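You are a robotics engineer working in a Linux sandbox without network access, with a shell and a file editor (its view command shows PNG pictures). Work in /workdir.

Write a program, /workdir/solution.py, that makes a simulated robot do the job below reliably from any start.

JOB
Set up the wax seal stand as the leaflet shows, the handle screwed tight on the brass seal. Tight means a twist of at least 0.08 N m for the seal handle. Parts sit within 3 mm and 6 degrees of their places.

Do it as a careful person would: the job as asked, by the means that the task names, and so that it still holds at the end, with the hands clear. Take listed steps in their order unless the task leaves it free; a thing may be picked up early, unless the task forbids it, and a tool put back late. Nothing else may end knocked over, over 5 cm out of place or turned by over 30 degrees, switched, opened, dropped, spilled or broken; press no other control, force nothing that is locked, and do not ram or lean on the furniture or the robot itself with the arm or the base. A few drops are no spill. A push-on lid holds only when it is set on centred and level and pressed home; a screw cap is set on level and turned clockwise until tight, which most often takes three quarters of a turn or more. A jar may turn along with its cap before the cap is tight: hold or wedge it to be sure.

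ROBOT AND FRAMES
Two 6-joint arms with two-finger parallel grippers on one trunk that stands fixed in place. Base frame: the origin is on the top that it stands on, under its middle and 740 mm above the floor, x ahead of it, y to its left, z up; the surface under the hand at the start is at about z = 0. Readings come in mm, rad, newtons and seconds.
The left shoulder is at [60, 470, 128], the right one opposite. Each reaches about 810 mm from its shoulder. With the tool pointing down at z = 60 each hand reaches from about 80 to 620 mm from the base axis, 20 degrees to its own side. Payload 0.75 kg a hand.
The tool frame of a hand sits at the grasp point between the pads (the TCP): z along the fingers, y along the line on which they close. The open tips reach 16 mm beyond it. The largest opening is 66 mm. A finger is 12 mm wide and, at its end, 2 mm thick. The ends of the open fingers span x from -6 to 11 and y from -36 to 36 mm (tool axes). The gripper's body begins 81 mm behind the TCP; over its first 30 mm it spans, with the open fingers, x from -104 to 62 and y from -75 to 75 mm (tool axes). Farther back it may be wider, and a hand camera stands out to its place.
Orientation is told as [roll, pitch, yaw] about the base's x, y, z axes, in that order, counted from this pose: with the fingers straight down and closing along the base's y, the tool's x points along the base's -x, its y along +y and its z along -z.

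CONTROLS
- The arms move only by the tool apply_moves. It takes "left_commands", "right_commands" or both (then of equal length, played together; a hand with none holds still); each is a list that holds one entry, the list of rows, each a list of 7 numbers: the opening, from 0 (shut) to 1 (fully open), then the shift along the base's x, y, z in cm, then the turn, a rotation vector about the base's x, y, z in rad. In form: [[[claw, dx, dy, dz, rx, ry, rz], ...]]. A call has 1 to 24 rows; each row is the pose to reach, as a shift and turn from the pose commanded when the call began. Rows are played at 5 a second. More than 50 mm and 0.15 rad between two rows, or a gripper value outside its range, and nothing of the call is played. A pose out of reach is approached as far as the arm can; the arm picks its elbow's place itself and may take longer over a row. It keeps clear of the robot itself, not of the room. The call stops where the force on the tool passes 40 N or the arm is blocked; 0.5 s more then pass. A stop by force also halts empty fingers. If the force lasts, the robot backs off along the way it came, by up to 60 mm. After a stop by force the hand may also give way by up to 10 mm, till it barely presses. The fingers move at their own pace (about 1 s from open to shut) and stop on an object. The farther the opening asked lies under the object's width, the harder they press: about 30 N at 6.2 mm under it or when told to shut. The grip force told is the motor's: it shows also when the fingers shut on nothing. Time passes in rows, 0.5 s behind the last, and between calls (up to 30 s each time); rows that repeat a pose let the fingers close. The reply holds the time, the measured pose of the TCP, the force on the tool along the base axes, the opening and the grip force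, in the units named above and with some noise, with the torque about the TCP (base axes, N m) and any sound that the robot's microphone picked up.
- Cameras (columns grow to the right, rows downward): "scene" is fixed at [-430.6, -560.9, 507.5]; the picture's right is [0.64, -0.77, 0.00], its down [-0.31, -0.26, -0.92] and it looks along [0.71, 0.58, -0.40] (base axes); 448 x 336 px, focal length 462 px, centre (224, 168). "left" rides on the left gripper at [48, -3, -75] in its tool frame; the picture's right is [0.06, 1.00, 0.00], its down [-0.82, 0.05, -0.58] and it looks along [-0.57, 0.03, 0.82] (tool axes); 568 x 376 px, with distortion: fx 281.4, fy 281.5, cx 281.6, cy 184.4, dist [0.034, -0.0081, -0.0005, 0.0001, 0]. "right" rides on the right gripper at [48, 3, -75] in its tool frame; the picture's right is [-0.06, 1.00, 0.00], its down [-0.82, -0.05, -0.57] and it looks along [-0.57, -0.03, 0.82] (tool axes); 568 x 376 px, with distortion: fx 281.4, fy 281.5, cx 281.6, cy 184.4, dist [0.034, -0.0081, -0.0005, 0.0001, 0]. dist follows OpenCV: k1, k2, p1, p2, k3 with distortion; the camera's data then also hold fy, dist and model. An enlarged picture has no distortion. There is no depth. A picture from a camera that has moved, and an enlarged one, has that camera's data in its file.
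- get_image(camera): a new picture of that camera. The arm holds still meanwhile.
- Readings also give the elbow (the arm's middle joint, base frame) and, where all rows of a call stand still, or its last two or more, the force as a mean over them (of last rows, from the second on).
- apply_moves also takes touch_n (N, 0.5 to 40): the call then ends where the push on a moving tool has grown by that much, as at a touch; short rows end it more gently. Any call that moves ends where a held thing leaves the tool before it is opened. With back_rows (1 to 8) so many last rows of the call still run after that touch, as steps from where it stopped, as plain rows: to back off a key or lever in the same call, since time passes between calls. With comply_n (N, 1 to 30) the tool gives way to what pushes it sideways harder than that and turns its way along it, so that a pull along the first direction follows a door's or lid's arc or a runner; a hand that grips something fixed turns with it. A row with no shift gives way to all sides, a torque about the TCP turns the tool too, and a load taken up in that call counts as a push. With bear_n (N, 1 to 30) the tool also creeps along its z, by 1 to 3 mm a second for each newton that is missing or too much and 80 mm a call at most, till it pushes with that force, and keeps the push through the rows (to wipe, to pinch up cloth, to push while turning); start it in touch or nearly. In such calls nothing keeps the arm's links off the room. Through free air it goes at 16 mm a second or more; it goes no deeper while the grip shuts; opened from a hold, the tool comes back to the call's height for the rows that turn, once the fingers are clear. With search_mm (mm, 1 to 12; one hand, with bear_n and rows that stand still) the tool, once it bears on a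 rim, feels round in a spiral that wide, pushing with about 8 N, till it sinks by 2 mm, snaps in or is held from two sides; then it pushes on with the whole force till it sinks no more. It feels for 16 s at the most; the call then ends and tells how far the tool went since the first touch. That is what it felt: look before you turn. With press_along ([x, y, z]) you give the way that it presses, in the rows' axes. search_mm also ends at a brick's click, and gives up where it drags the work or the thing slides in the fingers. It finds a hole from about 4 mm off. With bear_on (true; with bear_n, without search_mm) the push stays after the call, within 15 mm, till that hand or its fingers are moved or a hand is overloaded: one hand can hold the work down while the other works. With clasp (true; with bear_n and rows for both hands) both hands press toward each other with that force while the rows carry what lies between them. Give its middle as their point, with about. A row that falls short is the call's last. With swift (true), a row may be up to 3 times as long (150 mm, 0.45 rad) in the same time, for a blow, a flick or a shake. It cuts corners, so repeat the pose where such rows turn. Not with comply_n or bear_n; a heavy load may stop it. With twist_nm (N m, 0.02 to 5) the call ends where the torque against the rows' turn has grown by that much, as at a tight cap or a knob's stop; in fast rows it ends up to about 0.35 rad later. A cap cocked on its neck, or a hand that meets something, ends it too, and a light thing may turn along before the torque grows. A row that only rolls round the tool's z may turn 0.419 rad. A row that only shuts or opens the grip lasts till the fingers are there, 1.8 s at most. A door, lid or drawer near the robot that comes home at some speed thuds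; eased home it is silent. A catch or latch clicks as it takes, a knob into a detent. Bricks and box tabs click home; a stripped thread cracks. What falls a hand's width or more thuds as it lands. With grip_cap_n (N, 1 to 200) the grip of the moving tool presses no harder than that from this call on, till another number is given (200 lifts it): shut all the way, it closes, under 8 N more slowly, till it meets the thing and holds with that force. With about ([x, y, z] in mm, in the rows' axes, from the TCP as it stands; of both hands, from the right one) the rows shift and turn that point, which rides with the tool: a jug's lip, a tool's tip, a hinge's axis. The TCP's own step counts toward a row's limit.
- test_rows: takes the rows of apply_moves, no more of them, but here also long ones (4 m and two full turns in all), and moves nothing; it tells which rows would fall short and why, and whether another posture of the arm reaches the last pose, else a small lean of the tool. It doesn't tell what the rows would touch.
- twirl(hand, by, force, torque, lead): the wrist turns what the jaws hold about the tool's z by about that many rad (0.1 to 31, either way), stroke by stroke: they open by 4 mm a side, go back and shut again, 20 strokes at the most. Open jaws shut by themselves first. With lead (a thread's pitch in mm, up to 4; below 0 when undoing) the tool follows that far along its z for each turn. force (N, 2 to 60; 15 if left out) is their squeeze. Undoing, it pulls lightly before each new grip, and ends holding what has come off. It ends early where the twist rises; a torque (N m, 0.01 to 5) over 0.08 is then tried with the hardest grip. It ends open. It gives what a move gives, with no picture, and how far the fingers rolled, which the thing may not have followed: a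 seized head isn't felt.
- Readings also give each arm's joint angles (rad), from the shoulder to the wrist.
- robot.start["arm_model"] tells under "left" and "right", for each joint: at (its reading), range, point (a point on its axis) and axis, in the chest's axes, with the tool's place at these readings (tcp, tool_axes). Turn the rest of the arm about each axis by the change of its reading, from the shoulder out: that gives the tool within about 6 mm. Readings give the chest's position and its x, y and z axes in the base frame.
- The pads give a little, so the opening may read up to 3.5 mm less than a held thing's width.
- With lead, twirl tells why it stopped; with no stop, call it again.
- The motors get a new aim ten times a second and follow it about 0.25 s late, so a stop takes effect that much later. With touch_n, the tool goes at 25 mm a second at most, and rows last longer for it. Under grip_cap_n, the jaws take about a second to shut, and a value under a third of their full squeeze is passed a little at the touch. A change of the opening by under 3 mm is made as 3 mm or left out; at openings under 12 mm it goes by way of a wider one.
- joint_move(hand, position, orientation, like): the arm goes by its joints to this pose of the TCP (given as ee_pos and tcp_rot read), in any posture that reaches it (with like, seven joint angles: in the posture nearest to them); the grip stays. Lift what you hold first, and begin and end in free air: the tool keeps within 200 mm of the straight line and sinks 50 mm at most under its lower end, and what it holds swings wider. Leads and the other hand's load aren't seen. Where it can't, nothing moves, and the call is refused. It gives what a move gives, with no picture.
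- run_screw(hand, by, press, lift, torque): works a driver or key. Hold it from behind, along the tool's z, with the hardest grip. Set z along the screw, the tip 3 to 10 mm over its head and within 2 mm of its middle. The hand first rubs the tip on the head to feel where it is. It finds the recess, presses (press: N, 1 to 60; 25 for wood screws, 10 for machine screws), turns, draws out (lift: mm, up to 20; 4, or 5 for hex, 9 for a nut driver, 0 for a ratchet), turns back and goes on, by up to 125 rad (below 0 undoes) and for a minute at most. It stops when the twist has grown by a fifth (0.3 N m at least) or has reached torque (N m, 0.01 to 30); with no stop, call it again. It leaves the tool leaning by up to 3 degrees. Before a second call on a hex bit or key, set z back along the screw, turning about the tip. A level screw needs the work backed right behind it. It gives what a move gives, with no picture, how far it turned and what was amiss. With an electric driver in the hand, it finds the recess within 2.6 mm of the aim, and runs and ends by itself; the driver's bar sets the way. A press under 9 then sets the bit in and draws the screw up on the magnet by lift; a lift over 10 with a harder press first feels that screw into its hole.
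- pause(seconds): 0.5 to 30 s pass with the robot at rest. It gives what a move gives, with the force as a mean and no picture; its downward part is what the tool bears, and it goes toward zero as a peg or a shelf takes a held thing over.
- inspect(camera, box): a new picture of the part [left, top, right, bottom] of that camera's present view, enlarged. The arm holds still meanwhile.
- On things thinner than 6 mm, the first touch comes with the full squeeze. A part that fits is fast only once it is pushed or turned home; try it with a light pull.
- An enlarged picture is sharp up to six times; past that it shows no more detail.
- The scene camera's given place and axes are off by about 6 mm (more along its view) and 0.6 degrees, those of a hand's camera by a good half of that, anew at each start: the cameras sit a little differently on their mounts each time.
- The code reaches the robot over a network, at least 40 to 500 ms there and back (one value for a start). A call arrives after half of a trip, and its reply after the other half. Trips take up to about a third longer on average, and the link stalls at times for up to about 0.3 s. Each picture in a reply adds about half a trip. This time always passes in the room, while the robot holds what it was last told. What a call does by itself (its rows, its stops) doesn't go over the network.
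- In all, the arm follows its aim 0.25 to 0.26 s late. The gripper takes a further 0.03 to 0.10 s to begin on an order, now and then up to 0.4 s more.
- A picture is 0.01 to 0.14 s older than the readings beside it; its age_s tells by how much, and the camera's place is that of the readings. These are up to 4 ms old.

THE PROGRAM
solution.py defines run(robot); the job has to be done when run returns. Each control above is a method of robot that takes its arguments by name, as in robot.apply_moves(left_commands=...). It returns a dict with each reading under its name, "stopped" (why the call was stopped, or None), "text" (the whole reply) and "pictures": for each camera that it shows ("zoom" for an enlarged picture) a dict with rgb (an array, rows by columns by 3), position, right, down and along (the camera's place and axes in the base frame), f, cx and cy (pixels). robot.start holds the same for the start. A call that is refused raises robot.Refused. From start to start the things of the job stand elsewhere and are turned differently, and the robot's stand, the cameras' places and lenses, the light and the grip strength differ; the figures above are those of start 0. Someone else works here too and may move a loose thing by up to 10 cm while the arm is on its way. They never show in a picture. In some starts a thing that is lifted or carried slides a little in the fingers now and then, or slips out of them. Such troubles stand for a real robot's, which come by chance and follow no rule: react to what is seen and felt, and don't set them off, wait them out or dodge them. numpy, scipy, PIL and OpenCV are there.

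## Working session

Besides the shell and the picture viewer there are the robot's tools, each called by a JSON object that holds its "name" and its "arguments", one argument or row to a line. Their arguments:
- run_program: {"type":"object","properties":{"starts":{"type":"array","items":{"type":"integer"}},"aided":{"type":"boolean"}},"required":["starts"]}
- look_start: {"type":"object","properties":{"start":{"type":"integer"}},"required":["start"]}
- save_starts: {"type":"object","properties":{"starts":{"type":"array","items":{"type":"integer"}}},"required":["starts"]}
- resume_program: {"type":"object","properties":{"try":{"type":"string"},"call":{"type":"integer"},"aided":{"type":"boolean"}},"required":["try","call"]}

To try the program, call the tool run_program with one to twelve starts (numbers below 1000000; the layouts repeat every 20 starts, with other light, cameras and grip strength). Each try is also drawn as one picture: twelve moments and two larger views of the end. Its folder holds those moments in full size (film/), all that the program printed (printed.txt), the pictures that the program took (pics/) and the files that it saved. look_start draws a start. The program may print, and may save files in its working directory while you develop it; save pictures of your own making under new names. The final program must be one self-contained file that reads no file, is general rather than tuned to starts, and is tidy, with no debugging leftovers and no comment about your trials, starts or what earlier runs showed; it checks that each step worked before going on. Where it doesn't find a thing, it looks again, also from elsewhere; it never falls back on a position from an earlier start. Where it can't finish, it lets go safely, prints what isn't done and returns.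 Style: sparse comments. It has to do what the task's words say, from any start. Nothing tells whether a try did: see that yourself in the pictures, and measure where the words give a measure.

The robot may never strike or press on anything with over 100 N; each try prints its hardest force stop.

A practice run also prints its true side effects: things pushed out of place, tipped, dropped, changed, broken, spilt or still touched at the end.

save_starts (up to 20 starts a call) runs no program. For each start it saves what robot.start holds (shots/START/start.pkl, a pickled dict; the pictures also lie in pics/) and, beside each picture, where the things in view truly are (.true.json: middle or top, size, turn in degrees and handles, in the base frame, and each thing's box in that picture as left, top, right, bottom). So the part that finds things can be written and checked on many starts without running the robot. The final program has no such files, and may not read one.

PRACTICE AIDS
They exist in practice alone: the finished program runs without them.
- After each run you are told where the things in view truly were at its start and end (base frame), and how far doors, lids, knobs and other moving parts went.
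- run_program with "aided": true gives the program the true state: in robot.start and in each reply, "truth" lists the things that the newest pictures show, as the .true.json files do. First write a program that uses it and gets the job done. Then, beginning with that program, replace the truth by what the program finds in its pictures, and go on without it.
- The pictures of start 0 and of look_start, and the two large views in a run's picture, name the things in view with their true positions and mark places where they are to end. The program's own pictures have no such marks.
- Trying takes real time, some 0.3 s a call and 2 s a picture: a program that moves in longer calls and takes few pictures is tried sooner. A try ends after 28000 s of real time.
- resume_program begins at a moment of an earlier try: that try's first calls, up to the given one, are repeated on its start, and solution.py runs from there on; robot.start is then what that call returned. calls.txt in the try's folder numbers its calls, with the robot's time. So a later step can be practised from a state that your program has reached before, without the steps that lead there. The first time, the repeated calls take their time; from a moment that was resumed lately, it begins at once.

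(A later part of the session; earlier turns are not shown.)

```bash
cd /workdir; cat src/d_parts.py src/e_room.py
```

```text
# How far a part may lie from a guess: shifts in mm, turns in rad.
LOOSE = [10, 10, 4, 0.15, 0.15, 0.3]


def ring(radius, z, at=(0, 0), count=32):
    a = np.arange(count) * 2 * np.pi / count
    return np.c_[at[0] + radius * np.cos(a), at[1] + radius * np.sin(a), np.full(count, float(z))]


def turned(*profile, at=(0, 0), count=32):
    return np.concatenate([ring(radius, z, at, count) for radius, z in profile])


def square(half, z):
    return np.array([[half, half, z], [-half, half, z], [-half, -half, z], [half, -half, z]], float)


def outward(loop):
    normals = unit((np.roll(loop, -1, 0) - loop)[:, ::-1] * [1, -1])
    return normals * np.sign(((loop - loop.mean(0)) * normals).sum())


def beyond(uv, loop):
    """How far the points lie outside a convex loop."""
    return ((uv[:, None] - loop) * outward(loop)).sum(-1).max(1)


def find_edges(view, uv, normals, colours, reach):
    """Offset along each normal to the likeliest edge, its clearness, and whether the colour ends there."""
    step = max(0.5, reach / 25)
    t = np.arange(-reach - 4 * step, reach + 4.1 * step, step)
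    line = uv[:, None] + normals[:, None] * t[:, None]
    beside = normals[:, None, ::-1] * [1.5, -1.5]
    tones = sum(view.sample(view.tones, line + k * beside) for k in (-1, 0, 1)) / 3
    slope = norm(tones[:, 3:] - tones[:, :-3])
    own = np.take_along_axis(view.pick(view.colours, line), colours[:, None, None], 2)[..., 0]
    ends = cv2.blur(own[:, :-7] - own[:, 7:], (3, 1))
    left, here, right = slope[:, 1:-3], slope[:, 2:-2], slope[:, 3:-1]
    t = t[3:-4] + step / 2
    score = np.minimum(here, 1.5 + 0.1 * here) * (0.3 + np.maximum(ends, -0.2)) * np.exp(-1.5 * (t / reach) ** 2)
    score *= (here >= left) & (here >= right) & view.shows(line[:, 3:-4])
    best = np.arange(len(uv)), score.argmax(1)
    shift = 0.5 * (left - right)[best] / np.minimum((left - 2 * here + right)[best], -1e-6)
    return t[best[1]] + step * shift, np.minimum(here[best], 1) * (score[best] > 0), ends[best]


def tilt(pose):
    return angle(pose.R[..., 2], Z)


def upright(pose, about):
    R = rot(unit(np.cross(pose.R[:, 2], Z)) * tilt(pose)) @ pose.R
    return Pose(pose.p + (pose.R - R) @ about, R)


class Shape:
    """Convex pieces and rims (closed lines that face up its z), each with the colour inside it."""

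    def __init__(self, pieces, rims=(), counts=lambda points: True, window=()):
        self.pieces, self.rims, self.counts, self.window = pieces, list(rims), counts, window
        self.points = np.concatenate([points for points, _ in pieces or rims])
        inner = [points + share * (np.roll(points, len(points) * k // 4, 0) - points)
                 for points, _ in pieces for share, k in ((0.25, 1), (0.5, 1), (0.75, 1), (0.3, 2), (0.5, 2))]
        self.body = np.concatenate([self.points] + inner)
        self.middle = (self.points.min(0) + self.points.max(0)) / 2

    def outline(self, view, pose, count=160):
        """Points of the shape on its outlines in the view, their normals there, and the colours inside."""
        loops = []
        for points, colour in self.pieces:
            uv = view.project(pose(points))
            hull = cv2.convexHull(uv.astype(np.float32), returnPoints=False)[:, 0]
            loops.append((points[hull], uv[hull], colour))
        if (view.cam.p - pose(self.middle[None])[0]) @ pose.R[:, 2] > 20:
            loops += [(points, view.project(pose(points)), colour) for points, colour in self.rims]
        sides = [norm(np.roll(uv, -1, 0) - uv) + 1e-6 for _, uv, _ in loops]
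        normals = [outward(uv) for _, uv, _ in loops]
        spacing, found = sum(side.sum() for side in sides) / count, []
        for k, (points, uv, colour) in enumerate(loops):
            ends = np.cumsum(sides[k])
            s = np.arange(spacing / 2, ends[-1], spacing)
            j = np.searchsorted(ends, s)
            back = ((ends[j] - s) / sides[k][j])[:, None]
            points = points[j] * back + np.roll(points, -1, 0)[j] * (1 - back)
            uv = view.project(pose(points))
            keep = view.shows(uv) & self.counts(view.frame(pose(points)))
            if k < len(self.pieces):
                free = [beyond(uv, loop[1]) > 1 for loop in loops[:k] + loops[k + 1:len(self.pieces)]]
                through = [beyond(uv, view.project(pose(rim))) < -1.5 for rim in self.window]
                keep &= np.all(free, 0) | (np.all(through, 0) if through else False)
            found.append(np.c_[points, normals[k][j], np.full(len(j), colour)][keep])
        found = np.concatenate(found)
        return found[:, :3], found[:, 3:5], found[:, 5].astype(int)

    def fit(self, views, guess, sd, reaches=(5, 4, 3, 2, 1.4, 1, 0.7), resting=False):
        """The pose that lays the outlines on the pictures' edges, and the share of them that it explains."""
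        pose, hold = guess, np.diag(1 / np.array(sd, float) ** 2)
        start = guess(self.middle[None])[0]
        for reach in reaches:
            middle = pose(self.middle[None])[0]
            info, pull = hold.copy(), hold @ np.r_[start - middle, pose.to(guess)[3:]]
            hits = total = 0
            for view in views:
                points, normals, colours = self.outline(view, pose)
                if len(points) < 8:
                    continue
                points = pose(points)
                uv, scale = view.project(points), view.f / norm(middle - view.cam.p)
                pixels = max(reach * scale, 2)
                miss, clear, ends = find_edges(view, uv, normals, colours, pixels)
                g = np.stack([((view.project(points + 0.01 * e) - uv) * normals).sum(1) * 100 for e in np.eye(3)], 1)
                J = np.c_[g, np.cross(points - middle, g)]
                w = clear * (0.5 + np.maximum(ends, 0)) / (1 + (2 * miss / pixels) ** 2) ** 2
                w /= 4 * (0.5 + (0.1 * pixels) ** 2 + (0.15 * scale) ** 2)
                info, pull = info + (J.T * w) @ J, pull + (J.T * w) @ miss
                hits += (clear * (0.6 + 0.4 * (ends > 0.25)) * (np.abs(miss) < 0.6 + 0.3 * scale)).sum()
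                total += len(miss)
            if resting:
                points = pose(self.body)
                above = points[:, 2] - ground_level(points, 1.5) - self.foot
                k = above.argmin()
                J = np.r_[Z, np.cross(points[k] - middle, Z)]
                w = 4 / (1 + (above[k] / (reach if above[k] > 0 else max(reach, 4))) ** 2) ** 2
                info, pull = info + w * np.outer(J, J), pull - w * J * above[k]
            step = np.linalg.solve(info, pull)
            pose = Pose(middle + step[:3], rot(step[3:])) @ Pose(pose.p - middle, pose.R)
        return pose, hits / (total + 20)


class Part(Shape):
    """A loose part, with the colour, radius and height of the blob by which it is spotted from afar."""

    def __init__(self, name, pieces, rims, blob, yaws, lying=None, foot=0.0, window=()):
        super().__init__(pieces, rims, lambda points: STAND.distance(points) > 0.3, window)
        self.name, self.blob, self.yaws, self.lying, self.foot = name, blob, yaws, lying, foot

    def dropped(self, poses):
        points = poses(self.body)
        return poses.moved(np.multiply.outer(self.foot - (points[..., 2] - ground_level(points, 1.5)).min(-1), Z))

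    def resting(self, rest):
        """The pose in which it settles on level ground with about these axes, its middle over the origin."""
        poses = Pose(np.zeros((1, 3)), rest.R[None])
        if self.lying and tilt(rest) == tilt(self.lying):
            poses = Pose(np.zeros((33, 3)), rot(np.outer(np.arange(-12, 21) * DEG, Y)) @ rest.R)
        middles = poses(self.middle[None])[:, 0]
        heights = self.foot - poses(self.points)[..., 2].min(-1)
        k = np.argmin(heights + middles[:, 2])
        return Pose([*-middles[k, :2], heights[k]], poses.R[k])

    def rolled(self, pose):
        """The same pose of a round part that lies on its side, with its y axis level."""
        if self not in (TEA_LIGHT, HANDLE) or abs(pose.R[2, 2]) > 0.8:
            return pose
        return pose @ Pose(R=rot(Z * np.arctan2(-pose.R[2, 1], -pose.R[2, 0])))

    def guesses(self, spot):
        """Poses in which it could lie with its blob over this spot."""
        poses = [Pose([*spot, 0], rot(Z * yaw * DEG)) for yaw in self.yaws]
        if self.lying:
            pitches = Pose(np.zeros((9, 3)), rot(np.outer(np.arange(-12, 21, 4) * DEG, Y)))
            poses = [self.dropped(pose @ pitches @ self.lying) for pose in poses]
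            return [pose[pose(self.middle[None])[:, 0, 2].argmin()] for pose in poses]
        beyond = np.abs(spot - MAT_MID) - MAT_HALF
        k = beyond.argmax()
        if abs(beyond[k] - 3) < 12:
            tip = np.cross(Z, np.eye(3)[k] * np.sign(spot - MAT_MID)[k]) * 20 * DEG
            poses += [pose.moved(turn=tip) for pose in poses]
        return [self.dropped(pose) for pose in poses]

    def spots(self, views, count):
        """Places where the views show a blob of its colour and size."""
        colour, radius, height = self.blob
        cells = np.moveaxis(np.mgrid[-250:171:2.5, -440:441:2.5], 0, -1)
        points = np.concatenate([cells, ground_level(cells)[..., None] + height], -1)
        sums, weights = np.zeros((2,) + cells.shape[:2])
        for view in views:
            uv, ray = view.project(points), points - view.cam.p
            w = view.shows(uv) * (ray[..., 2] / norm(ray)) ** 4 * (300 / np.maximum(norm(ray), 200)) ** 2
            sums, weights = sums + w * view.pick(view.colours[..., colour], uv), weights + w
        seen = sums / (weights + 0.05) * (np.abs(cells) > STAND_HALF).any(-1) ** (colour == PALE)
        r = norm(np.moveaxis(np.mgrid[-16:17, -16:17], 0, -1)) * 2.5
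        inside, around = r <= radius, (r > radius + 3) & (r < radius + 11)
        score = cv2.filter2D(seen, -1, inside / inside.sum() - 1.5 * around / around.sum())
        peaks = (score >= cv2.dilate(score, np.ones((9, 9)))) & (score > 0.1)
        return cells[peaks][np.argsort(-score[peaks])[:count]]

    def tint(self, views, pose):
        """How well the colours within its outline agree."""
        sums = count = 0
        for view in views:
            for points, colour in self.pieces + self.rims[:1]:
                uv = view.project(pose(0.3 * points.mean(0) + 0.7 * points)[::max(len(points) // 12, 1)])
                seen = view.pick(view.colours, uv[view.shows(uv)])
                glare = 0.25 * seen[:, PALE] * (colour in (GOLD, COPPER))
                sums, count = sums + (seen[:, colour] + glare).sum(), count + len(seen)
        return sums / (count + 3)

    def apart(self, a, b):
        """How far its shape in one pose stands off that in the other."""
        return norm(a(self.points)[:, None] - b(self.points)).min(1).max()

    def shown(self, view, pose):
        return view.shows(view.project(pose(self.points))).mean()

    def best_views(self, views, pose, count):
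        worth = [self.shown(view, pose) ** 2 * view.f / norm(view.cam.p - pose.p) for view in views]
        return [views[k] for k in np.argsort(worth)[::-1][:count] if worth[k] > 0.4 * max(worth)]

    def follow(self, views, guess, sd=LOOSE, reaches=(5, 4, 3, 2, 1.4, 1, 0.7)):
        pose, share = self.fit(views, guess, sd, reaches, True)
        if tilt(pose) < 16 * DEG and self is not SPOON:
            level = self.dropped(upright(pose, self.middle))
            borne = ground_level(level.p, 2) or not ground_level(level(self.points)).any()
            if borne and abs(level.p[2] - pose.p[2]) < 4:
                flat = self.fit(views, level, [5, 5, 0.1, 0.002, 0.002, 0.2], (3, 2, 1.4, 1, 0.7))
                pose, share = flat if flat[1] > share - 0.12 else (pose, share)
        return self.rolled(pose), share * min(0.3 + 3 * self.tint(views, pose), 1)

    def find(self, views):
        """Its likeliest pose in the views, or None, and the share of its outline that fits."""
        fits, spots = [(None, 0)], self.spots(views, 4)
        for spot in list(spots) + [spot + step for spot in spots[:2] for step in ring(8, 0, count=5)[:, :2]]:
            guesses = self.guesses(spot)
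            near = self.best_views(views, guesses[0], 3)
            guesses.sort(key=lambda pose: -self.tint(near, pose))
            fits += [self.follow(near, guess, LOOSE, (8, 6, 5, 4, 3, 2, 1.4, 1)) for guess in guesses[:3 if self.lying else 6]]
            if max(share for _, share in fits) > 0.55:
                break
        return max(fits, key=lambda fit: fit[1])


LEGS = 25.5 * np.array([[1, 0], [0, 1], [-1, 0], [0, -1]])
SQUARE_POCKET = np.array([0, -68, 0])
TEA_LIGHT = Part("tea light", [(turned((19.05, 1), (19.05, 15.9)), PALE)], [(ring(19.1, 15.9), PALE)],
                 (PALE, 18, 16), [0], foot=1)
STOVE = Part("stove", [(turned((29.05, 41), (29.05, 53)), COPPER)]
             + [(turned((1.8, 0.2), (2.42, 1.2), (2.42, 41), at=at, count=12), COPPER) for at in LEGS],
             [(ring(29.05, 53), COPPER), (ring(15, 53), DARK)], (COPPER, 28, 53), range(0, 90, 15),
             window=[ring(15, 53), ring(15, 48)])
SPOON = Part("spoon", [(turned((9.9, -12.8), (15.6, -6.4), (17.6, 0)), GOLD),
                       (turned((1.6, 19), (1.6, 45), count=12)[:, [2, 0, 1]], GOLD),
                       (turned((4.8, 45), (6.25, 49), (6.25, 101), (3.8, 105))[:, [2, 0, 1]], BROWN)],
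             [(ring(15.8, 0), WAX)], (WAX, 15, 14), range(0, 360, 5), Pose())
SEAL = Part("seal", [(np.r_[square(12.05, 1), square(12.05, 17)], GOLD), (turned((4, 17), (4, 24), (3, 25)), GOLD)],
            [(square(12.05, 17), GOLD)], (GOLD, 13, 14), [0, 30, 60], foot=1)
HANDLE = Part("handle", [(turned((8, 0), (8, 12)), GOLD), (turned((8, 12), (7, 28.4)), BROWN),
                         (turned((7, 28.4), (13, 46), (13, 62), (7, 69)), BROWN)],
              [], (BROWN, 13, 13), range(0, 360, 10), Pose([-51, 0, 0], rot(Y * 90 * DEG)))
PARTS = [TEA_LIGHT, STOVE, SPOON, SEAL, HANDLE]
STAND_TOP = Shape([], [(ring(3.1, STAND_Z, at, 16), DARK) for at in LEGS]
                  + [(ring(19.65, STAND_Z), GREY), (square(12.5, STAND_Z) + SQUARE_POCKET, GREY),
                     (square(1, STAND_Z) * [*STAND_HALF, 1], PALE)])
FINGERTIPS = Shape([(points, DARK) for points in finger_points(FULL_OPENING, FINGER[[0, 3]])],
                   counts=lambda points: points[:, 2] > -6)
class Block:
    """An obstacle: a box whose edges along its own z are rounded."""

    def __init__(self, middle, half, rounding=0.0, R=np.eye(3)):
        self.pose, self.half, self.rounding = Pose(middle, R), np.array(half, float), rounding

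    def at(self, pose):
        pose = pose @ self.pose
        return Block(pose.p, self.half, self.rounding, pose.R)

    def distance(self, points):
        d = np.abs((points - self.pose.p) @ self.pose.R) - self.half
        flat = d[..., :2] + self.rounding
        side = norm(np.maximum(flat, 0)) + np.minimum(flat.max(-1), 0) - self.rounding
        return np.hypot(np.maximum(side, 0), np.maximum(d[..., 2], 0)) + np.minimum(np.maximum(side, d[..., 2]), 0)


def drum(middle, radius, half_length, R=np.eye(3)):
    return Block(middle, [radius, radius, half_length], radius, R)


GROUND = [Block([0, 0, -100], [2000, 2000, 100]), Block([*MAT_MID, 0], [*MAT_HALF, MAT_Z])]
STAND = Block([0, 0, 0], [*STAND_HALF, STAND_Z])
FORK = [drum([0, 78, 50], 5, 25), Block([0, 78, 80], [11, 4, 7])]
PEG_AND_REST = [drum([-28, -218, 9], 4.5, 10), Block([-56, 234, 10], [14, 5, 10])]
# The leaflet leans back from somewhere behind the mat; all that room is kept out of.
LEAFLET = Block(np.array([160, 0, 0]) + rot(Y * 23 * DEG) @ [150, 0, 140], [150, 600, 170], R=rot(Y * 23 * DEG))
# The trunk and the shoulders, in the base frame.
ROBOT = [drum([0, 0, 0], 55, 110), drum([-15, 0, 0], 35, 500), drum([60, 470, 0], 100, 150), drum([60, -470, 0], 100, 150)]
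LOW_PARTS = Block([0, 0, 0], [600, 600, 36])
BULK = {TEA_LIGHT: [drum([0, 0, 8], 19, 8)],
        STOVE: [drum([0, 0, 26.5], 29, 26.5)],
        SPOON: [drum([0, 0, -6], 17.6, 6.5), Block([30, 0, 0], [16, 2, 2]), drum([75, 0, 0], 6.3, 30, rot(Y * 90 * DEG))],
        SEAL: [Block([0, 0, 8.5], [12, 12, 8.5]), drum([0, 0, 21], 4, 4)],
        HANDLE: [drum([0, 0, 18], 8, 18), drum([0, 0, 52], 13, 17)]}


def ground_level(points, margin=0.0):
    on_mat = (np.abs(points[..., :2] - MAT_MID) < MAT_HALF - margin).all(-1)
    return np.where((np.abs(points[..., :2]) < STAND_HALF - margin).all(-1), STAND_Z, MAT_Z * on_mat)


def gap(points, blocks):
    return np.min([block.distance(points) for block in blocks], axis=0)


def hand_balls(width):
    fingers = np.concatenate(finger_points(width))
    return np.r_[np.c_[fingers, np.zeros(len(fingers))], BODY]


def arm_balls(arm, q):
    """Middles of balls along the forearm and the hand, for keeping the arms apart."""
    tool, _, joints = arm.chain(q)
    elbow, wrist = joints[..., 2, :], joints[..., 4, :]
    forearm = np.stack([elbow + (wrist - elbow) * k for k in (0, 0.25, 0.5, 0.75)], -2)
    return arm.base()(forearm), arm.base()(tool(np.r_[BODY[:, :3], [[0, 0, -45], [0, 0, -10]]]))


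def clearance(arm, q, blocks, width, other=None, load=None):
    """Least gap between the arm (with a load of points in the tool's frame) and its surroundings."""
    balls = hand_balls(width)
    if load is not None:
        balls = np.r_[balls, np.c_[load, np.zeros(len(load))]]
    least = (gap(arm.tool(q)(balls[:, :3]), blocks) - balls[:, 3]).min(-1)
    forearm, hand = arm_balls(arm, q)
    least = np.minimum(least, gap(forearm, blocks).min(-1) - 45)
    # An arm that leans out past its own base may meet a wall.
    beyond_base = arm.sign * (np.concatenate([forearm, hand], -2)[..., 1] - arm.base()(arm.points)[1, 1])
    least = np.minimum(least, 55 - beyond_base.max(-1))
    if other is not None:
        mine, theirs = np.concatenate([forearm, hand], -2), np.concatenate(arm_balls(other, other.q))
        least = np.minimum(least, norm(mine[..., None, :] - theirs).min((-1, -2)) - 100)
    return least
```

```bash
cd /workdir; sed -n 1,300p src/f_job.py
```

```text
class Fitting:
    """How a part is held and where it goes.

    It is `width` wide between the fingers. The `seating` grasps put it in place, the `turning` ones
    only lay it into another of its `rests`. It meets its seat `entry` above its goal, with this much
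    `slack`, and any of the `turns` about the vertical will do there. It is let go `drop` above it.
    """

    def __init__(self, width, seating, turning, rests, goal, entry, slack, turns, drop=0.0):
        self.width, self.seating, self.rests, self.goal, self.entry = width, len(seating), rests, goal, entry
        self.grasps = Pose.stack([grasp for grasp, _ in seating + turning])
        self.slack, self.drop = slack, drop
        self.costs = np.array([cost for _, cost in seating + turning])
        self.goals = Pose.stack([goal.moved(turn=Z * turn * DEG) for turn in turns])


def grasps_at(spot, depth, yaws, leans, cost=0, level=True, pad=3.0):
    """Grasps with the fingertips that deep beyond the spot, each with its cost; `level` ones should not lean."""
    found = [(facing(yaw * DEG, lean * DEG), cost + level * (lean / 12) ** 2) for yaw in yaws for lean in leans]
    return [(Pose(spot - axes @ [pad, 0, FINGER[0, 0] - depth], axes), cost) for axes, cost in found]


LEANS = (-24, -12, 0, 12, 24)
SEAL_HOME = SQUARE_POCKET + Z * POCKET_Z
# The thread's length, the turn of one stroke, and the twist aimed at beyond the wrist's friction.
THREAD, STROKE, TIGHT = 5.0, 2.5, 0.15
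FITTINGS = {
    TEA_LIGHT: Fitting(38, grasps_at(Z * 10, 4.8, range(0, 360, 20), LEANS) + grasps_at(Z * 12, 4, range(0, 360, 20), LEANS, 4),
                       [], [Pose()], Pose(Z * POCKET_Z), 7, 0.55, range(0, 360, 40), 2.5),
    STOVE: Fitting(58, grasps_at(Z * 47, 17, range(0, 360, 90), LEANS)
                   + grasps_at(Z * 47, 17, [yaw for yaw in range(0, 360, 15) if yaw % 90], LEANS, 1),
                   [], [Pose()], Pose(Z * POCKET_Z), 7, 0.55, range(0, 360, 90)),
    SPOON: Fitting(12.5, [grasp for x, cost in ((56, 0), (50, 1), (63, 2), (94, 8))
                          for grasp in grasps_at(X * x, 6, [180], range(-30, 31, 6), cost)],
                   [grasp for x in (56, 70, 82, 95) for grasp in grasps_at(X * x, 6, [0, 180], LEANS, x / 20)], [Pose()],
                   Pose([0, 0, 82.3], rot(Z * 90 * DEG)), 11, 0.7, [0]),
    SEAL: Fitting(24, grasps_at(Z * 10, 5.3, range(0, 360, 90), LEANS) + grasps_at(Z * 12, 4, range(0, 360, 90), LEANS, 6),
                  [], [Pose()], Pose(SEAL_HOME), 7, 0.5, range(0, 360, 90), 3),
    HANDLE: Fitting(26, grasps_at(Z * 54, 14, range(0, 360, 30), [0], pad=0),
                    grasps_at(Z * 54, 10, [0, 180], [-108, -96, -84, -72, -66, -60, -54, -48, -42, 50], level=False),
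                    [Pose(), HANDLE.lying], Pose(SEAL_HOME + Z * (17 + THREAD)), 3, 0.6, range(0, 360, 30)),
}
SURVEY = [(80, 220, 20), (-100, 230, 170), (-80, 70, 120), (90, 50, 40)]
LOOKOUTS = [(-60, 200, 80), (80, 170, 80), (-90, 60, 60), (90, 40, 110), (-20, 330, 90), (-170, 170, 110), (120, 330, 20),
            (-150, 300, 130), (170, 140, 30)]
SPARE_SPOTS = [(x, side * y) for side in (1, -1) for x, y in ((-40, 160), (20, 200), (75, 150), (90, 45))]


def backed(pose, distance):
    """The pose drawn back along its own z."""
    return pose @ Pose(-Z * distance)


class Job:
    def __init__(self, robot):
        self.robot = robot
        self.arms = [Arm(robot, "left"), Arm(robot, "right")]
        self.places, self.seated, self.tight = {}, {}, False
        self.stand = Pose()
        self.held = self.hold = self.carrier = None

    # Moving about

    def other(self, arm):
        return self.arms[arm is self.arms[0]]

    def room(self, arm, without=None):
        blocks = GROUND + [STAND, LEAFLET] + FORK + PEG_AND_REST + [block.at(arm.base()) for block in ROBOT]
        return blocks + [block.at(pose) for part, pose in self.places.items() if part is not without for block in BULK[part]]

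    def airspace(self, arm):
        """What to pass over, wherever the loose parts may have been put meanwhile."""
        blocks = self.room(arm, self.held) + [LOW_PARTS]
        if STOVE not in self.seated and self.held is not STOVE:
            middle = self.places[STOVE].p * [1, 1, 0] if STOVE in self.places else np.zeros(3)
            blocks.append(drum(middle, 130 if STOVE in self.places else 600, 62))
        return blocks

    def way_out(self, arm, q, level, pull, load):
        """Joint waypoints that lift the hand's lowest point to the level, then pull it toward free air."""
        tool, balls = arm.tool(q), hand_balls(arm.width)
        lowest = min((tool(balls[:, :3])[:, 2] - balls[:, 3]).min(), np.inf if load is None else tool(load)[:, 2].min())
        lift = Z * max(level - lowest, 0)
        aside = pull * (np.array([-10, arm.sign * 130, 0]) - tool.p) * [1, 1, 0]
        shifts = np.r_[np.outer([0.25, 0.5, 0.75, 1], lift), lift + np.outer([0.25, 0.5, 0.75, 1], aside)]
        qs, ok = arm.solve(Pose(tool.p + shifts, np.broadcast_to(tool.R, (8, 3, 3))), q)
        return qs if ok.all() else None

    def route(self, arm, start, goal):
        """Legs of joint waypoints that lift the hand, swing it over and lower it, or None."""
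        load = self.hold(self.held.points[::3]) if self.held and arm is self.carrier else None
        blocks, best = self.airspace(arm), (0, None)
        for level, pull in ((0, 0), (47, 0), (60, 0), (74, 0), (100, 0), (74, 0.4), (130, 0), (105, 0.4), (105, 0.9), (150, 0.6)):
            out, back = (self.way_out(arm, q, level, pull, load) for q in (start, goal))
            if out is None or back is None:
                continue
            qs = np.r_[out[3:], np.linspace(out[-1], back[-1], 30), back[:2:-1]]
            least = clearance(arm, qs, blocks, arm.width, self.other(arm), load).min()
            if least > best[0] + 2:
                best = least, [out, back[-1:], np.r_[back[::-1], [goal]]]
            if least > 9:
                break
        return best[1]

    def travel(self, arm, goal):
        legs = self.route(arm, arm.q, goal)
        if legs is None:
            via = arm.solve(arm.base() @ Pose([290, arm.sign * 160, 200], facing(-arm.sign)))[0]
            via[5] = (arm.q[5] + goal[5]) / 2
            first, second = self.route(arm, arm.q, via), self.route(arm, via, goal)
            if first is None or second is None:
                raise Blocked("there is no free way for the %s arm" % arm.side)
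            legs = first + second
        for leg in legs:
            if np.abs(leg[-1] - arm.q).max() > 0.02:
                steps = [q for q, before in zip(leg, np.r_[[arm.q], leg]) if np.abs(q - before).max() > 1e-3]
                self.check(arm.follow(steps, 20 if self.held else 30))

    def check(self, stopped):
        if stopped:
            raise Trouble("a move was stopped: %s" % stopped)

    def park(self, arm):
        q = arm.solve(arm.base() @ Pose([320, arm.sign * 400, 230], facing(-0.3 * arm.sign)))[0]
        if np.abs(q - arm.q).max() > 0.1:
            self.travel(arm, q)

    def aim(self, arm, point, distance, yaw, slant):
        """Points the hand's camera at the point, as nearly from the given side and slant as it can."""
        self.park(self.other(arm))
        options = np.array([(a, lean, far) for a in range(0, 360, 15) for lean in range(-30, 31, 15) for far in (1, 1.25)])
        axes = rot(Z * options[:, :1] * DEG) @ rot(Y * options[:, 1:2] * DEG) @ DOWN
        cams = Pose(0 * options, axes) @ arm.camera_mount()
        sight = cams.R @ unit(np.array([0, -0.28, 1]))
        q, ok = arm.solve(Pose(point - sight * distance * options[:, 2:] - cams.p, axes))
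        ok &= clearance(arm, q, self.airspace(arm), FULL_OPENING, self.other(arm)) > 14
        cost = np.abs(angle(sight, -Z) / DEG - slant) / 10 + np.abs((options[:, 0] - yaw + 180) % 360 - 180) / 40
        cost += 3 * options[:, 2] + 4 * np.maximum(np.abs(q[:, 0]) - 1.8, 0)
        for goal in q[ok][np.argsort(cost[ok])[:5]]:
            with suppress(Blocked):
                self.travel(arm, goal)
                return arm.fix(arm.look())
        return None

    # Finding things

    def find_mat(self, arm):
        for x, y, z, yaw, lean in ((250, 170, 210, 60, 20), (230, 190, 170, 75, 25), (280, 200, 240, 90, 25),
                                   (220, 170, 190, 30, 25), (260, 170, 150, 90, 5)):
            pose = arm.base() @ Pose([x, arm.sign * y, z], facing(-arm.sign * yaw * DEG, lean * DEG))
            self.check(arm.follow([arm.solve(pose)[0]]))
            view = arm.look()
            read, fix = view.cam, fix_on_mat(view, True, True)
            view.cam = fix[0] if fix else read
            offset = stand_offset(view) if fix else None
            if offset is not None:
                arm.cal[18:20] = arm.cal_mean[18:20] = (view.cam.p - offset - read.p)[:2]
                arm.fixes.append((view.q, view.cam.moved(-offset), fix[1]))
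                arm.calibrate()
                return view
        raise Trouble("the mat was not found")

    def survey(self):
        first = [self.find_mat(arm) for arm in self.arms]
        views = []
        for arm, view in zip(self.arms, first):
            own = [view] + [self.aim(arm, [x, arm.sign * y, 10], 290, -arm.sign * yaw, 15) for x, y, yaw in SURVEY]
            own = [view for view in own if view]
            if not arm.find_fingers(own):
                raise Trouble("the fingertips were not found in the %s camera" % arm.side)
            for view in own:
                arm.place_view(view)
            views += own
        for part in PARTS:
            pose, share = part.find(views)
            if share > 0.45:
                self.places[part] = pose
        for part in PARTS:
            if part not in self.places:
                self.search(part)

    def search(self, part, near=None):
        """Looks all over the table for a part, beginning where it was last."""
        self.places.pop(part, None)
        spots = [(x, side * y, -side * yaw) for x, y, yaw in LOOKOUTS for side in (1, -1)]
        if near is not None:
            spots = [(*near[:2], -np.sign(near[1]) * 90)] + sorted(spots, key=lambda spot: norm(spot[:2] - near[:2]))
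        for x, y, yaw in spots:
            view = self.aim(self.arms[int(y < 0)], [x, y, 10], 270, yaw, 22)
            pose, share = part.find([view]) if view else (None, 0)
            if share > 0.5:
                self.places[part] = pose
                return
        raise Lost("the %s was not found" % part.name)

    def notice(self, view):
        """Takes note of loose parts that the view shows in new places. Returns whether there are any."""
        moved = False
        for part, pose in list(self.places.items()):
            if part in self.seated or part is self.held:
                continue
            now, share = part.follow([view], pose) if part.shown(view, pose) > 0.5 else (None, 0)
            if share < 0.6:
                now, share = max((now, share), part.find([view]), key=lambda fit: fit[1])
            if share > 0.55 and part.shown(view, now) > 0.6 and part.apart(now, pose) > 5:
                self.places[part], moved = now, True
        return moved

    # Planning

    def efforts(self, arm, part, places, grasps):
        """Joint angles and effort (infinite where it cannot be done) for each place with each grasp."""
        tools = places[:, None] @ grasps
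        qs, efforts = np.zeros(tools.p.shape[:2] + (6,)), np.full(tools.p.shape[:2], np.inf)
        index = np.argwhere((tools.R[..., 2, 2] < -0.24) & (np.abs(tools.R[..., 2, 1]) < 0.5))
        q, bend = None, np.full(len(index), np.pi)
        for shift in (Pose(), Pose(-45 * Z), None):
            if len(index) == 0:
                return qs, efforts
            pose = tools[tuple(index.T)]
            near, ok = arm.solve(pose @ shift if shift else pose.moved(35 * Z), q)
            index, q, bend = index[ok], (near if q is None else q)[ok], np.minimum(bend, near[:, 2])[ok]
        blocks, width = self.room(arm, part), min(FITTINGS[part].width + 8, FULL_OPENING)
        raised = [block for block in blocks if block not in GROUND + [STAND]]
        least = np.minimum(clearance(arm, q, raised, width), clearance(arm, q, GROUND + [STAND], width) * 3 + 3)
        limit = np.minimum(q - arm.limits[:, 0], arm.limits[:, 1] - q).min(-1)
        effort = 0.15 / np.maximum(limit, 0.05) + 8 / np.maximum(least, 0.5) + 0.25 / np.maximum(bend - 0.45, 0.05) ** 2
        effort += q[:, 3] ** 2 + 0.3 / q[:, 4] + 8 * tools.R[(*index.T, 2, 1)] ** 2
        qs[tuple(index.T)], efforts[tuple(index.T)] = q, np.where(least > 1, effort, np.inf)
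        return qs, efforts

    def spare_places(self, part):
        """Poses in which the part could be put down on free parts of the mat."""
        rests = [part.resting(rest) for rest in FITTINGS[part].rests]
        poses = Pose.stack([Pose([*spot, MAT_Z], rot(Z * yaw * DEG)) @ rest
                            for spot in SPARE_SPOTS for yaw in range(0, 360, 30) for rest in rests])
        points = poses(part.points[::3])
        blocks = [block for block in self.room(self.arms[0], part) if block not in GROUND]
        return poses[(gap(points, blocks).min(-1) > 20) & (ground_level(points, 5) > 0).all(-1)]

    def plan(self, part):
        """Arm, grasp and destination for the part's next move, and whether that is its seat; or None."""
        fitting = FITTINGS[part]
        here = Pose.stack([self.places[part]])
        starts = [self.efforts(arm, part, here, fitting.grasps) for arm in self.arms]
        q_start, start = (np.array(column) for column in zip(*starts))
        places, grasps, spare = self.stand @ fitting.goals, fitting.grasps[:fitting.seating], None
        ends = [self.efforts(arm, part, places.moved(Z * fitting.drop), grasps) for arm in self.arms]
        q_end, end = (np.array(column) for column in zip(*ends))
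        best = np.inf, None
        for moves in range(1, 5):
            count = end.shape[2]
            swing = np.abs(q_end - q_start[:, :, :count]).sum(-1)
            total = start[..., :count] + fitting.costs[:count] + end + 0.3 * swing
            side, place, grasp = np.unravel_index(total.argmin(), total.shape)
            if total.min() < best[0]:
                best = total.min(), (self.arms[side], fitting.grasps[grasp], places[place], moves == 1)
            if best[0] < 16 * moves or not np.isfinite(start).any():
                break
            if spare is None:
                places = self.spare_places(part)
                q_end, spare = (np.array(column) for column in
                                zip(*[self.efforts(arm, part, places, fitting.grasps) for arm in self.arms]))
            onward = (spare[..., :count] + fitting.costs[:count] + end.min(1, keepdims=True)).min((0, 2))
            end = spare + onward[:, None] + 6
        return best[1]

    # Taking parts

    def reach_for(self, part):
        """Brings a hand over the part, measuring it from two sides. Returns the plan for it."""
        for _ in range(5):
            if part not in self.places:
                self.search(part)
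            plan = self.plan(part)
            if plan is None:
                self.search(part, self.places[part].p)
                continue
            arm, grasp, _, _ = plan
            if arm.opening < FULL_OPENING:
                self.check(arm.grip(FULL_OPENING))
            sight = (self.places[part] @ grasp).R @ -X
            middle = self.places[part](part.middle[None])[0]
            aside = self.aim(arm, middle, 190, np.arctan2(sight[1], sight[0]) / DEG + 70, 30)
            if aside and self.notice(aside):
                continue
            self.travel(arm, arm.solve(backed(self.places[part] @ grasp, 45))[0])
            near = arm.fix(arm.look())
            if self.notice(near):
                continue
            if part.follow([near], self.places[part])[1] < 0.35:
                self.search(part, self.places[part].p)
                continue
            views = [near, arm.zoom(near, self.places[part](part.points))] + [aside] * bool(aside and near.fixed)
            self.places[part] = part.follow(views, self.places[part])[0]
            return plan
        raise Lost("no way was found to take the %s" % part.name)
```

```bash
cd /workdir; sed -n 300,600p src/f_job.py; cat src/z_log.py
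```

```text
    def take(self, arm, part, grasp):
        width, pose = FITTINGS[part].width, self.places[part] @ grasp
        self.check(arm.grip(width + 9))
        for distance in (22, 9, 3, 0):
            self.check(arm.straight(backed(pose, distance), 10))
        arm.settle(pose, [1.2, 1.2, 0.8])
        self.hold = arm.tool().inv() @ self.places[part]
        self.hold.p[1] -= self.hold(grasp.p[None])[0, 1]
        self.close_on(arm, part)
        self.held, self.carrier = part, arm
        self.check(arm.straight(arm.tool().moved(Z * 14), 6))
        self.check_hold(arm, True)

    def close_on(self, arm, part):
        arm.grip(0)
        if not -5 < arm.width - FITTINGS[part].width < 2.5:
            raise Trouble("the %s was not gripped" % part.name)

    def check_hold(self, arm, first=False):
        """Measures how the part lies in the fingers, and the stand if that is near."""
        part = self.held
        view = arm.fix(arm.look())
        inside = [v.within(v.tool) for v in (view, arm.zoom(view, (view.tool @ self.hold)(part.points)))]
        slack = np.array([1.5, 0.5, 1.5, 0.03, 0.1, 0.05])
        hold, share = part.fit(inside, self.hold, slack * (1 if first else 0.15), (3, 2, 1.4, 1, 0.7, 0.5))
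        for sd, reaches, gain in ((slack, (3, 2, 1.4, 1, 0.7, 0.5), 0.08),
                                  (slack * [5, 2, 5, 2, 3, 2], (9, 7, 5, 4, 3, 2, 1.4, 1, 0.7, 0.5), 0.15)):
            slid = part.fit(inside, self.hold, sd, reaches) if share < 0.6 else (hold, 0)
            if slid[1] > share + gain:
                hold, share = slid
        if share < 0.2:
            raise Trouble("the %s is not seen in the hand" % part.name)
        self.hold = hold
        if norm(view.tool.p - self.stand.p) < 160:
            for shape, pose in [(part, view.tool @ hold)] + [(seated, self.places[seated]) for seated in self.seated]:
                for points, _ in shape.pieces:
                    view.cover(pose(points), 3)
            stand, share = STAND_TOP.fit([view], self.stand, [3, 3, 0.2, 0.001, 0.001, 0.02])
            self.stand = stand if share > 0.35 else self.stand

    def let_go(self, arm):
        part = self.held
        self.places[part] = arm.tool() @ self.hold
        self.held = None
        arm.grip(FITTINGS[part].width + 9)
        self.withdraw(arm)

    def withdraw(self, arm):
        for distance in (12, 30):
            self.check(arm.straight(backed(arm.tool(), distance), 8))

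    def set_down(self, arm, place):
        self.travel(arm, arm.solve(place.moved(Z * 25) @ self.hold.inv())[0])
        self.check_hold(arm)
        for above in (12, 5, 1, -1.5):
            self.check(arm.straight(place.moved(Z * above) @ self.hold.inv(), 6))
        part = self.held
        self.let_go(arm)
        self.places[part] = place

    # Seating parts

    def seat(self, arm, goal):
        part, goal = self.held, self.stand.inv() @ goal
        entry = FITTINGS[part].entry

        def over(height):
            return self.stand @ goal.moved(Z * height) @ self.hold.inv()

        def offset():
            return (arm.tool() @ self.hold).p - (self.stand @ goal).p

        def lowest():
            """The height at which the fingertips reach the stand's top."""
            return max(STAND_Z - over(0)(finger_points(arm.width)[0])[:, 2].min(), 0)

        def lined_up(slack):
            """Sinks in small steps, until it happens to hover right over the seat."""
            for above in (4, 2.5, 1.5, 1):
                pose = over(entry + above)
                if norm(arm.tool().to(pose)[3:]) < 0.5 * DEG:
                    pose = arm.tool().moved(Z * (entry + above) - offset())
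                self.check(arm.straight(pose))
                if offset()[2] < entry + 2.5 and norm(offset()[:2]) < slack:
                    return True
                if offset()[2] < entry + 0.3:
                    return False
            return False

        self.travel(arm, arm.solve(over(entry + 22))[0])
        self.check_hold(arm)
        self.check(arm.straight(over(entry + 13), 8))
        for attempt in range(24):
            self.check(arm.straight(over(entry + 7), 8))
            if attempt % 3 == 0:
                self.check_hold(arm)
            floor = max(entry - 4, lowest())
            if lined_up(FITTINGS[part].slack * (1 + attempt / 20)) or offset()[2] < entry - 1.2:
                self.check(arm.straight(arm.tool().moved(Z * min(floor - offset()[2], 0)), 2))
                self.check_hold(arm)
                if offset()[2] < (entry + floor) / 2 + 0.3:
                    break
            self.check(arm.straight(arm.tool().moved(Z * (entry + 10 - offset()[2])), 8))
        else:
            raise Trouble("the %s did not go in" % part.name)
        if part is HANDLE:
            goal = goal.moved(turn=-Z * np.clip(arm.limits[5, 1] - 0.2 - arm.q[5], 0, 0.8))
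            self.check(arm.straight(over(-0.5)))
        elif offset()[2] > lowest() + 1.5:
            self.check(arm.straight(over(lowest()), 2))
        self.let_go(arm)

    def tighten(self):
        """Screws the handle down stroke by stroke, until the wrist feels it tight."""
        fitting, here = FITTINGS[HANDLE], Pose.stack([self.places[HANDLE]])
        arm = min(self.arms, key=lambda arm: self.efforts(arm, HANDLE, here, fitting.grasps[:fitting.seating])[1].min())

        def over(height):
            sight = arm.tool().R @ -X
            return Pose(self.places[HANDLE].p + Z * height, facing(np.arctan2(sight[1], sight[0])))

        self.park(self.other(arm))
        self.check(arm.grip(fitting.width + 12))
        start = arm.solve(over(120))[0]
        self.travel(arm, np.r_[start[:5], -STROKE / 2])
        self.check(arm.anchor())
        self.check(arm.straight(over(105)))
        self.measure_handle(arm)
        for height in (90, 70, 57):
            self.check(arm.straight(over(height), 10))
        frictions = [0.04]
        for stroke in range(18):
            to_go = self.measure_handle(arm)
            arm.settle(over(57), [0.5, 0.5, 2.5])
            self.close_on(arm, HANDLE)
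            if stroke > 1 and to_go > THREAD - 0.5:
                self.check(arm.straight(arm.tool().moved(-Z)))
            if to_go > 1:
                arm.roll(STROKE, twist_nm=0.25)
            while to_go <= 1 and arm.q[5] < STROKE / 2 and not self.tight:
                self.check(arm.roll(0.1))
                self.tight = arm.bears_twist(np.mean(frictions) + TIGHT) and to_go < 0.9
            self.check(arm.grip(fitting.width + 12))
            if self.tight:
                self.seated[HANDLE] = self.seated[HANDLE].moved(-Z * THREAD)
                return self.check(arm.straight(over(115), 8))
            self.check(arm.roll(-STROKE / 2 - arm.q[5], 0.35))
            frictions.append(-arm.twist)
        raise Trouble("the handle did not get tight")

    def measure_handle(self, arm):
        """How far the handle, standing on the stud, is still above the seal."""
        view = arm.fix(arm.look())
        views = [view, arm.zoom(view, self.places[HANDLE](HANDLE.points))]
        pose, share = HANDLE.fit(views, self.places[HANDLE], [2, 2, 2, 0.03, 0.03, 0.01], (3, 2, 1.4, 1, 0.7, 0.5))
        miss = pose.p - self.seated[HANDLE].p
        if share < 0.25 or norm(miss[:2]) > 4 or tilt(pose) > 8 * DEG:
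            raise Trouble("the handle does not stand on the seal")
        self.places[HANDLE] = pose
        return miss[2] + THREAD

    def in_place(self, arm, part, goal):
        """Whether the part is seen to sit in its seat."""
        view = arm.fix(arm.look())
        views = [view, arm.zoom(view, goal(part.points))]
        seated = part.fit(views, goal, [0.5, 0.5, 0.5, 0.01, 0.01, 0.02], (2, 1.4, 1, 0.7))
        others = [part.fit(views, guess, [4, 4, 4, 0.15, 0.15, 0.1]) for guess in (goal, goal.moved(Z * FITTINGS[part].entry))]
        other = max(others, key=lambda fit: fit[1])
        self.places[part], share = other if other[1] > seated[1] + 0.08 else seated
        miss = goal.to(self.places[part])
        return share > 0.2 and norm(miss[:3]) < 2.5 and norm(miss[3:5]) < 4 * DEG

    def review(self):
        """Looks at the topmost seated parts again, and takes those that have moved for loose."""
        for stack in ((SPOON, STOVE, TEA_LIGHT), (HANDLE, SEAL)):
            for part in [part for part in stack if part in self.seated]:
                goal = self.places[part] if part is HANDLE else self.seated[part]
                middle = goal(part.middle[None])[0]
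                arm = self.arms[int(part is HANDLE or part is SEAL)]
                if any(self.aim(arm, middle, 190, yaw, 30) and self.in_place(arm, part, goal) for yaw in (0, 60, -60)):
                    break
                del self.seated[part]
                self.tight &= part is not HANDLE

    # The job

    def move(self, part):
        """Seats the part, or puts it down where it can be taken for that."""
        arm, grasp, place, final = self.reach_for(part)
        self.take(arm, part, grasp)
        if not final:
            return self.set_down(arm, place)
        self.seat(arm, place)
        if self.in_place(arm, part, place):
            self.seated[part] = place

    def empty_hands(self):
        """Puts down what is held and frees the fingers. Returns the part that was lost, if any."""
        arm, part = self.carrier, self.held
        if part:
            arm.grip(0)
            if arm.width > FITTINGS[part].width - 6:
                places = self.spare_places(part)
                effort = self.efforts(arm, part, places, Pose.stack([self.hold.inv()]))[1][:, 0]
                self.check(arm.straight(arm.tool().moved(Z * 15), 8))
                return self.set_down(arm, places[np.argmin(effort + norm(places.p - arm.tool().p) / 100)])
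            self.held = None
            self.places[part] = arm.tool() @ self.hold
            self.check(arm.straight(arm.tool().moved(Z * 25), 8))
            arm.grip(FULL_OPENING)
            return part
        for arm in self.arms:
            if arm.opening < FULL_OPENING:
                arm.grip(max(arm.opening, arm.width + 9 * (arm.opening == 0)))
                self.withdraw(arm)
        return None

    def undone(self):
        steps = ["the %s is not in its place" % part.name for part in PARTS if part not in self.seated]
        return steps + ["the handle is not screwed tight"] * (not self.tight)

    def run(self):
        self.survey()
        setbacks, failed = 0, False
        for _ in range(40):
            try:
                if failed:
                    lost = self.empty_hands()
                    near = lost and self.places.pop(lost).p
                    self.review()
                    if lost:
                        self.search(lost, near)
                    failed = False
                loose = [part for part in PARTS if part not in self.seated]
                if loose:
                    self.move(loose[0])
                    continue
                if not self.tight:
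                    self.tighten()
                self.review()
                if not self.undone():
                    return
            except (Trouble, self.robot.Refused) as trouble:
                setbacks, failed = setbacks + (5 if isinstance(trouble, Lost) else 1), True
                if setbacks > 14:
                    raise

    def leave(self):
        with suppress(Trouble, self.robot.Refused):
            self.empty_hands()
        for arm in self.arms:
            with suppress(Trouble, self.robot.Refused):
                self.park(arm)


def run(robot):
    job = Job(robot)
    try:
        job.run()
    except (Trouble, robot.Refused) as trouble:
        print("Stopped: %s." % trouble)
    job.leave()
    print("Not done: %s." % "; ".join(job.undone()) if job.undone() else "Done.")


import sys, pickle, traceback, time as _time
_log = open('log.txt', 'w'); _views = []; _calls = [0]; _job = [None]; _depth = [0]
np.set_printoptions(suppress=True, linewidth=200, precision=2)
def L(*a):
    print('%4d' % _calls[0], ' ' * _depth[0], *a, file=_log, flush=True)
def P(p):
    return None if p is None else '%s %s' % (p.p.round(2), np.degrees(rotvec(p.R)).round(1))
def wrap(cls, name, before=None, after=None):
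    f = getattr(cls, name)
    def g(*a, **k):
        if before: L(name, before(*a, **k))
        _depth[0] += 1
        try: r = f(*a, **k)
        except (Trouble, _job[0].robot.Refused) as e:
            L(name, 'TROUBLE', e); raise
        finally: _depth[0] -= 1
        if after:
            t = after(r, *a, **k)
            if t is not None: L(name, '->', t)
        return r
    setattr(cls, name, g)
def _pack(v):
    return v if isinstance(v, dict) else dict(new=True, rgb=v.rgb.astype('u1'), K=v.K, dist=v.dist, p=v.cam.p, R=v.cam.R, tool=(v.tool.p, v.tool.R), width=v.width, grey=v.grey, side=v.side, call=v.call, held=v.held, hold=v.hold and (v.hold.p, v.hold.R), fixed=v.fixed)
def _keep(v, a, box=None):
    _views.append(v); v.side = a.side; v.call = _calls[0]; v.held = _job[0].held and _job[0].held.name; v.hold = _job[0].hold
    if len(_views) > 13: _views[:-1] = [_pack(x) for x in _views[:-1]]
wrap(Arm, 'look', None, _keep)
_look = Arm.look
def _look2(a, box=None):
    q = a.q.copy(); t = a.tool(); v = _look(a, box)
    if np.abs(q - a.q).max() > .001: L('   crept', np.degrees(a.q - q), t.to(a.tool())[:3])
    return v
Arm.look = _look2
_fix = Arm.fix
def _fix2(a, v):
    t = a.tool(); r = _fix(a, v)
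    if v.fixed and norm(t.p - a.tool().p) > .7: L('   refix', t.to(a.tool()) * [1, 1, 1, 57, 57, 57], 'resid', a.fixes[-1][1].to(v.cam) * [1, 1, 1, 57, 57, 57], 'sd', np.sqrt(np.diag(a.fixes[-1][2]))[:3])
    return r
Arm.fix = _fix2
_follow0 = Arm.follow
def _follow1(a, path, *x, **k):
    q = a.q.copy(); lag = a.lag.copy(); r = _follow0(a, path, *x, **k)
    if VERB: L('      q', a.q, 'want', np.degrees(path[-1] - q), 'err', np.degrees(a.q - path[-1]), 'lag0', np.degrees(lag), 'play', np.degrees(a.play))
    return r
Arm.follow = _follow1
VERB = 0
wrap(Arm, 'fix', None, lambda r, a, v: None if v.fixed else 'NOT FIXED')
wrap(Arm, 'straight', None, lambda r, a, pose, *x, **k: 'err %s F %s %s' % (pose.to(a.tool())[:3], a.force, r or ''))
wrap(Arm, 'grip', None, lambda r, a, o, **k: '%s %.1f' % (o, a.width))
wrap(Arm, 'find_fingers', None, lambda r, a, v: '%s %s base %s grey %s' % (r, a.cal[12:15], a.cal[18:21], a.grey))
wrap(Part, 'find', None, lambda r, p, v: '%s %s %.2f' % (p.name, P(r[0]), r[1]) if r[1] > .3 else None)
_fit = Part.follow
def _follow(p, views, guess, sd=LOOSE, *a, **k):
    r = _fit(p, views, guess, sd, *a, **k)
    if sd is not LOOSE or (len(views) > 1 and not a): L('follow', p.name, len(views), P(r[0]), 'moved', guess.to(r[0]) * [1, 1, 1, 57, 57, 57], '%.2f' % r[1])
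    return r
Part.follow = _follow
def _part(j, a):
    return '%s part %s stand %s' % (j.held.name, P(a.tool() @ j.hold), P(j.stand))
wrap(Job, 'check_hold', None, lambda r, j, a, *x, **k: _part(j, a))
wrap(Job, 'plan', None, lambda r, j, p, *a, **k: r and '%s %s grasp %s lean %.0f goal %s %s' % (p.name, r[0].side, P(j.places[p] @ r[1]), np.degrees(angle((j.places[p] @ r[1]).R[:, 2], -Z)), P(r[2]), r[3]))
wrap(Job, 'in_place', None, lambda r, j, a, p, g: '%s %s miss %s' % (r, p.name, g.to(j.places[p]) * [1, 1, 1, 57, 57, 57]))
_f2 = Shape.fit
def _fit2(p, views, guess, sd, *a, **k):
    r = _f2(p, views, guess, sd, *a, **k)
    if isinstance(p, Part) and sys._getframe(1).f_code.co_name in ('check_hold', 'in_place', 'measure_handle'): L('   fit', p.name, 'moved', guess.to(r[0]) * [1, 1, 1, 57, 57, 57], '%.2f' % r[1])
    return r
Shape.fit = _fit2
wrap(Job, 'measure_handle', None, lambda r, j, a: '%.2f %s tool %s' % (r, P(j.places[HANDLE]), a.tool().p))
wrap(Arm, 'bears_twist', None, lambda r, a, least: '%s least %.3f twist %.2f q5 %.2f' % (r, least, a.twist, a.q[5]) if a.twist > .12 or r else None)
wrap(Job, 'notice', None, lambda r, j, v: r or None)
for _n in 'survey search reach_for take seat let_go tighten empty_hands review set_down move leave'.split():
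    if hasattr(Job, _n): wrap(Job, _n, lambda j, *a, **k: ' '.join(getattr(x, 'name', getattr(x, 'side', '')) for x in a))
class _Spy:
    def __init__(s, r): s._r = r; s.start = r.start; s.Refused = r.Refused
    def __getattr__(s, n):
        def f(**k):
            _calls[0] += 1
            r = getattr(s._r, n)(**k)
            extra = {a: b for a, b in k.items() if 'commands' not in a and a not in ('camera', 'box')}
            if r.get('stopped') or 'ound' in r.get('text', ''): L('CALL', n, extra, r.get('stopped'), '|', ' '.join(l for l in r['text'].splitlines() if not l.startswith(('left_', 'right_', 'chest', 'time_s', 'left joints', 'right joints')))[:700])
            return r
        return f
def run(robot):
    job = _job[0] = Job(_Spy(robot)); t0 = _time.process_time()
    try: job.run()
    except Exception as e:
        traceback.print_exc(file=_log); print('EXC', repr(e))
    try: job.leave()
    except Exception as e:
        traceback.print_exc(file=_log); print('EXC2', repr(e))
    if job.undone(): print(job.undone())
    L('UNDONE', job.undone())
    L('end cpu %.0f' % (_time.process_time() - t0), {p.name: P(q) for p, q in job.places.items()})
    pickle.dump(dict(arms=[(a.cal, a.q, a.width) for a in job.arms], start={k: v for k, v in robot.start.items() if k != 'pictures'} | dict(pictures={s: robot.start['pictures'][s] for s in ('left', 'right')}), places={p.name: (q.p, q.R) for p, q in job.places.items()}, seated=[p.name for p in job.seated], held=job.held and job.held.name), open('state.pkl', 'wb'))
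    pickle.dump([_pack(v) for v in _views], open('views.pkl', 'wb'))
    import resource; L('rss', resource.getrusage(resource.RUSAGE_SELF).ru_maxrss // 1024)
```

```bash
cd /workdir; for s in 0 5 7 8; do echo == $s; grep -E "TROUBLE|CALL" runs/025_start$s/log.txt | cut -c1-190 | head -20; done; ls runs/025_start0
```

```text
== 0
 179     search TROUBLE the spoon was not found
 179    reach_for TROUBLE the spoon was not found
 179   move TROUBLE the spoon was not found
 249     search TROUBLE the spoon was not found
 249    reach_for TROUBLE the spoon was not found
 249   move TROUBLE the spoon was not found
 318     search TROUBLE the spoon was not found
 318    reach_for TROUBLE the spoon was not found
 318   move TROUBLE the spoon was not found
== 5
 133     CALL apply_moves {} stopped in row 1 (right hand): the force on the tool passed its limit at 40 N (the readings are from after the stop); the commanded pose is now the measured one 
== 7
 312    reach_for TROUBLE there is no free way for the right arm
 312   move TROUBLE there is no free way for the right arm
 332    reach_for TROUBLE there is no free way for the right arm
 332   move TROUBLE there is no free way for the right arm
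 352    reach_for TROUBLE there is no free way for the right arm
 352   move TROUBLE there is no free way for the right arm
 372    reach_for TROUBLE there is no free way for the right arm
 372   move TROUBLE there is no free way for the right arm
 391    reach_for TROUBLE there is no free way for the right arm
 391   move TROUBLE there is no free way for the right arm
 411    reach_for TROUBLE there is no free way for the right arm
 411   move TROUBLE there is no free way for the right arm
 430    reach_for TROUBLE there is no free way for the right arm
 430   move TROUBLE there is no free way for the right arm
 450    reach_for TROUBLE there is no free way for the right arm
 450   move TROUBLE there is no free way for the right arm
 470    reach_for TROUBLE there is no free way for the right arm
 470   move TROUBLE there is no free way for the right arm
 489    reach_for TROUBLE there is no free way for the right arm
 489   move TROUBLE there is no free way for the right arm
== 8
 107    reach_for TROUBLE there is no free way for the left arm
 107   move TROUBLE there is no free way for the left arm
 114    reach_for TROUBLE there is no free way for the left arm
 114   move TROUBLE there is no free way for the left arm
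 121    reach_for TROUBLE there is no free way for the left arm
 121   move TROUBLE there is no free way for the left arm
 128    reach_for TROUBLE there is no free way for the left arm
 128   move TROUBLE there is no free way for the left arm
 135    reach_for TROUBLE there is no free way for the left arm
 135   move TROUBLE there is no free way for the left arm
 141    reach_for TROUBLE there is no free way for the left arm
 141   move TROUBLE there is no free way for the left arm
 148    reach_for TROUBLE there is no free way for the left arm
 148   move TROUBLE there is no free way for the left arm
 155    reach_for TROUBLE there is no free way for the left arm
 155   move TROUBLE there is no free way for the left arm
 161    reach_for TROUBLE there is no free way for the left arm
 161   move TROUBLE there is no free way for the left arm
 168    reach_for TROUBLE there is no free way for the left arm
 168   move TROUBLE there is no free way for the left arm
calls.txt
film
film.png
log.txt
pics
printed.txt
solution.py
state.pkl
views.pkl
```

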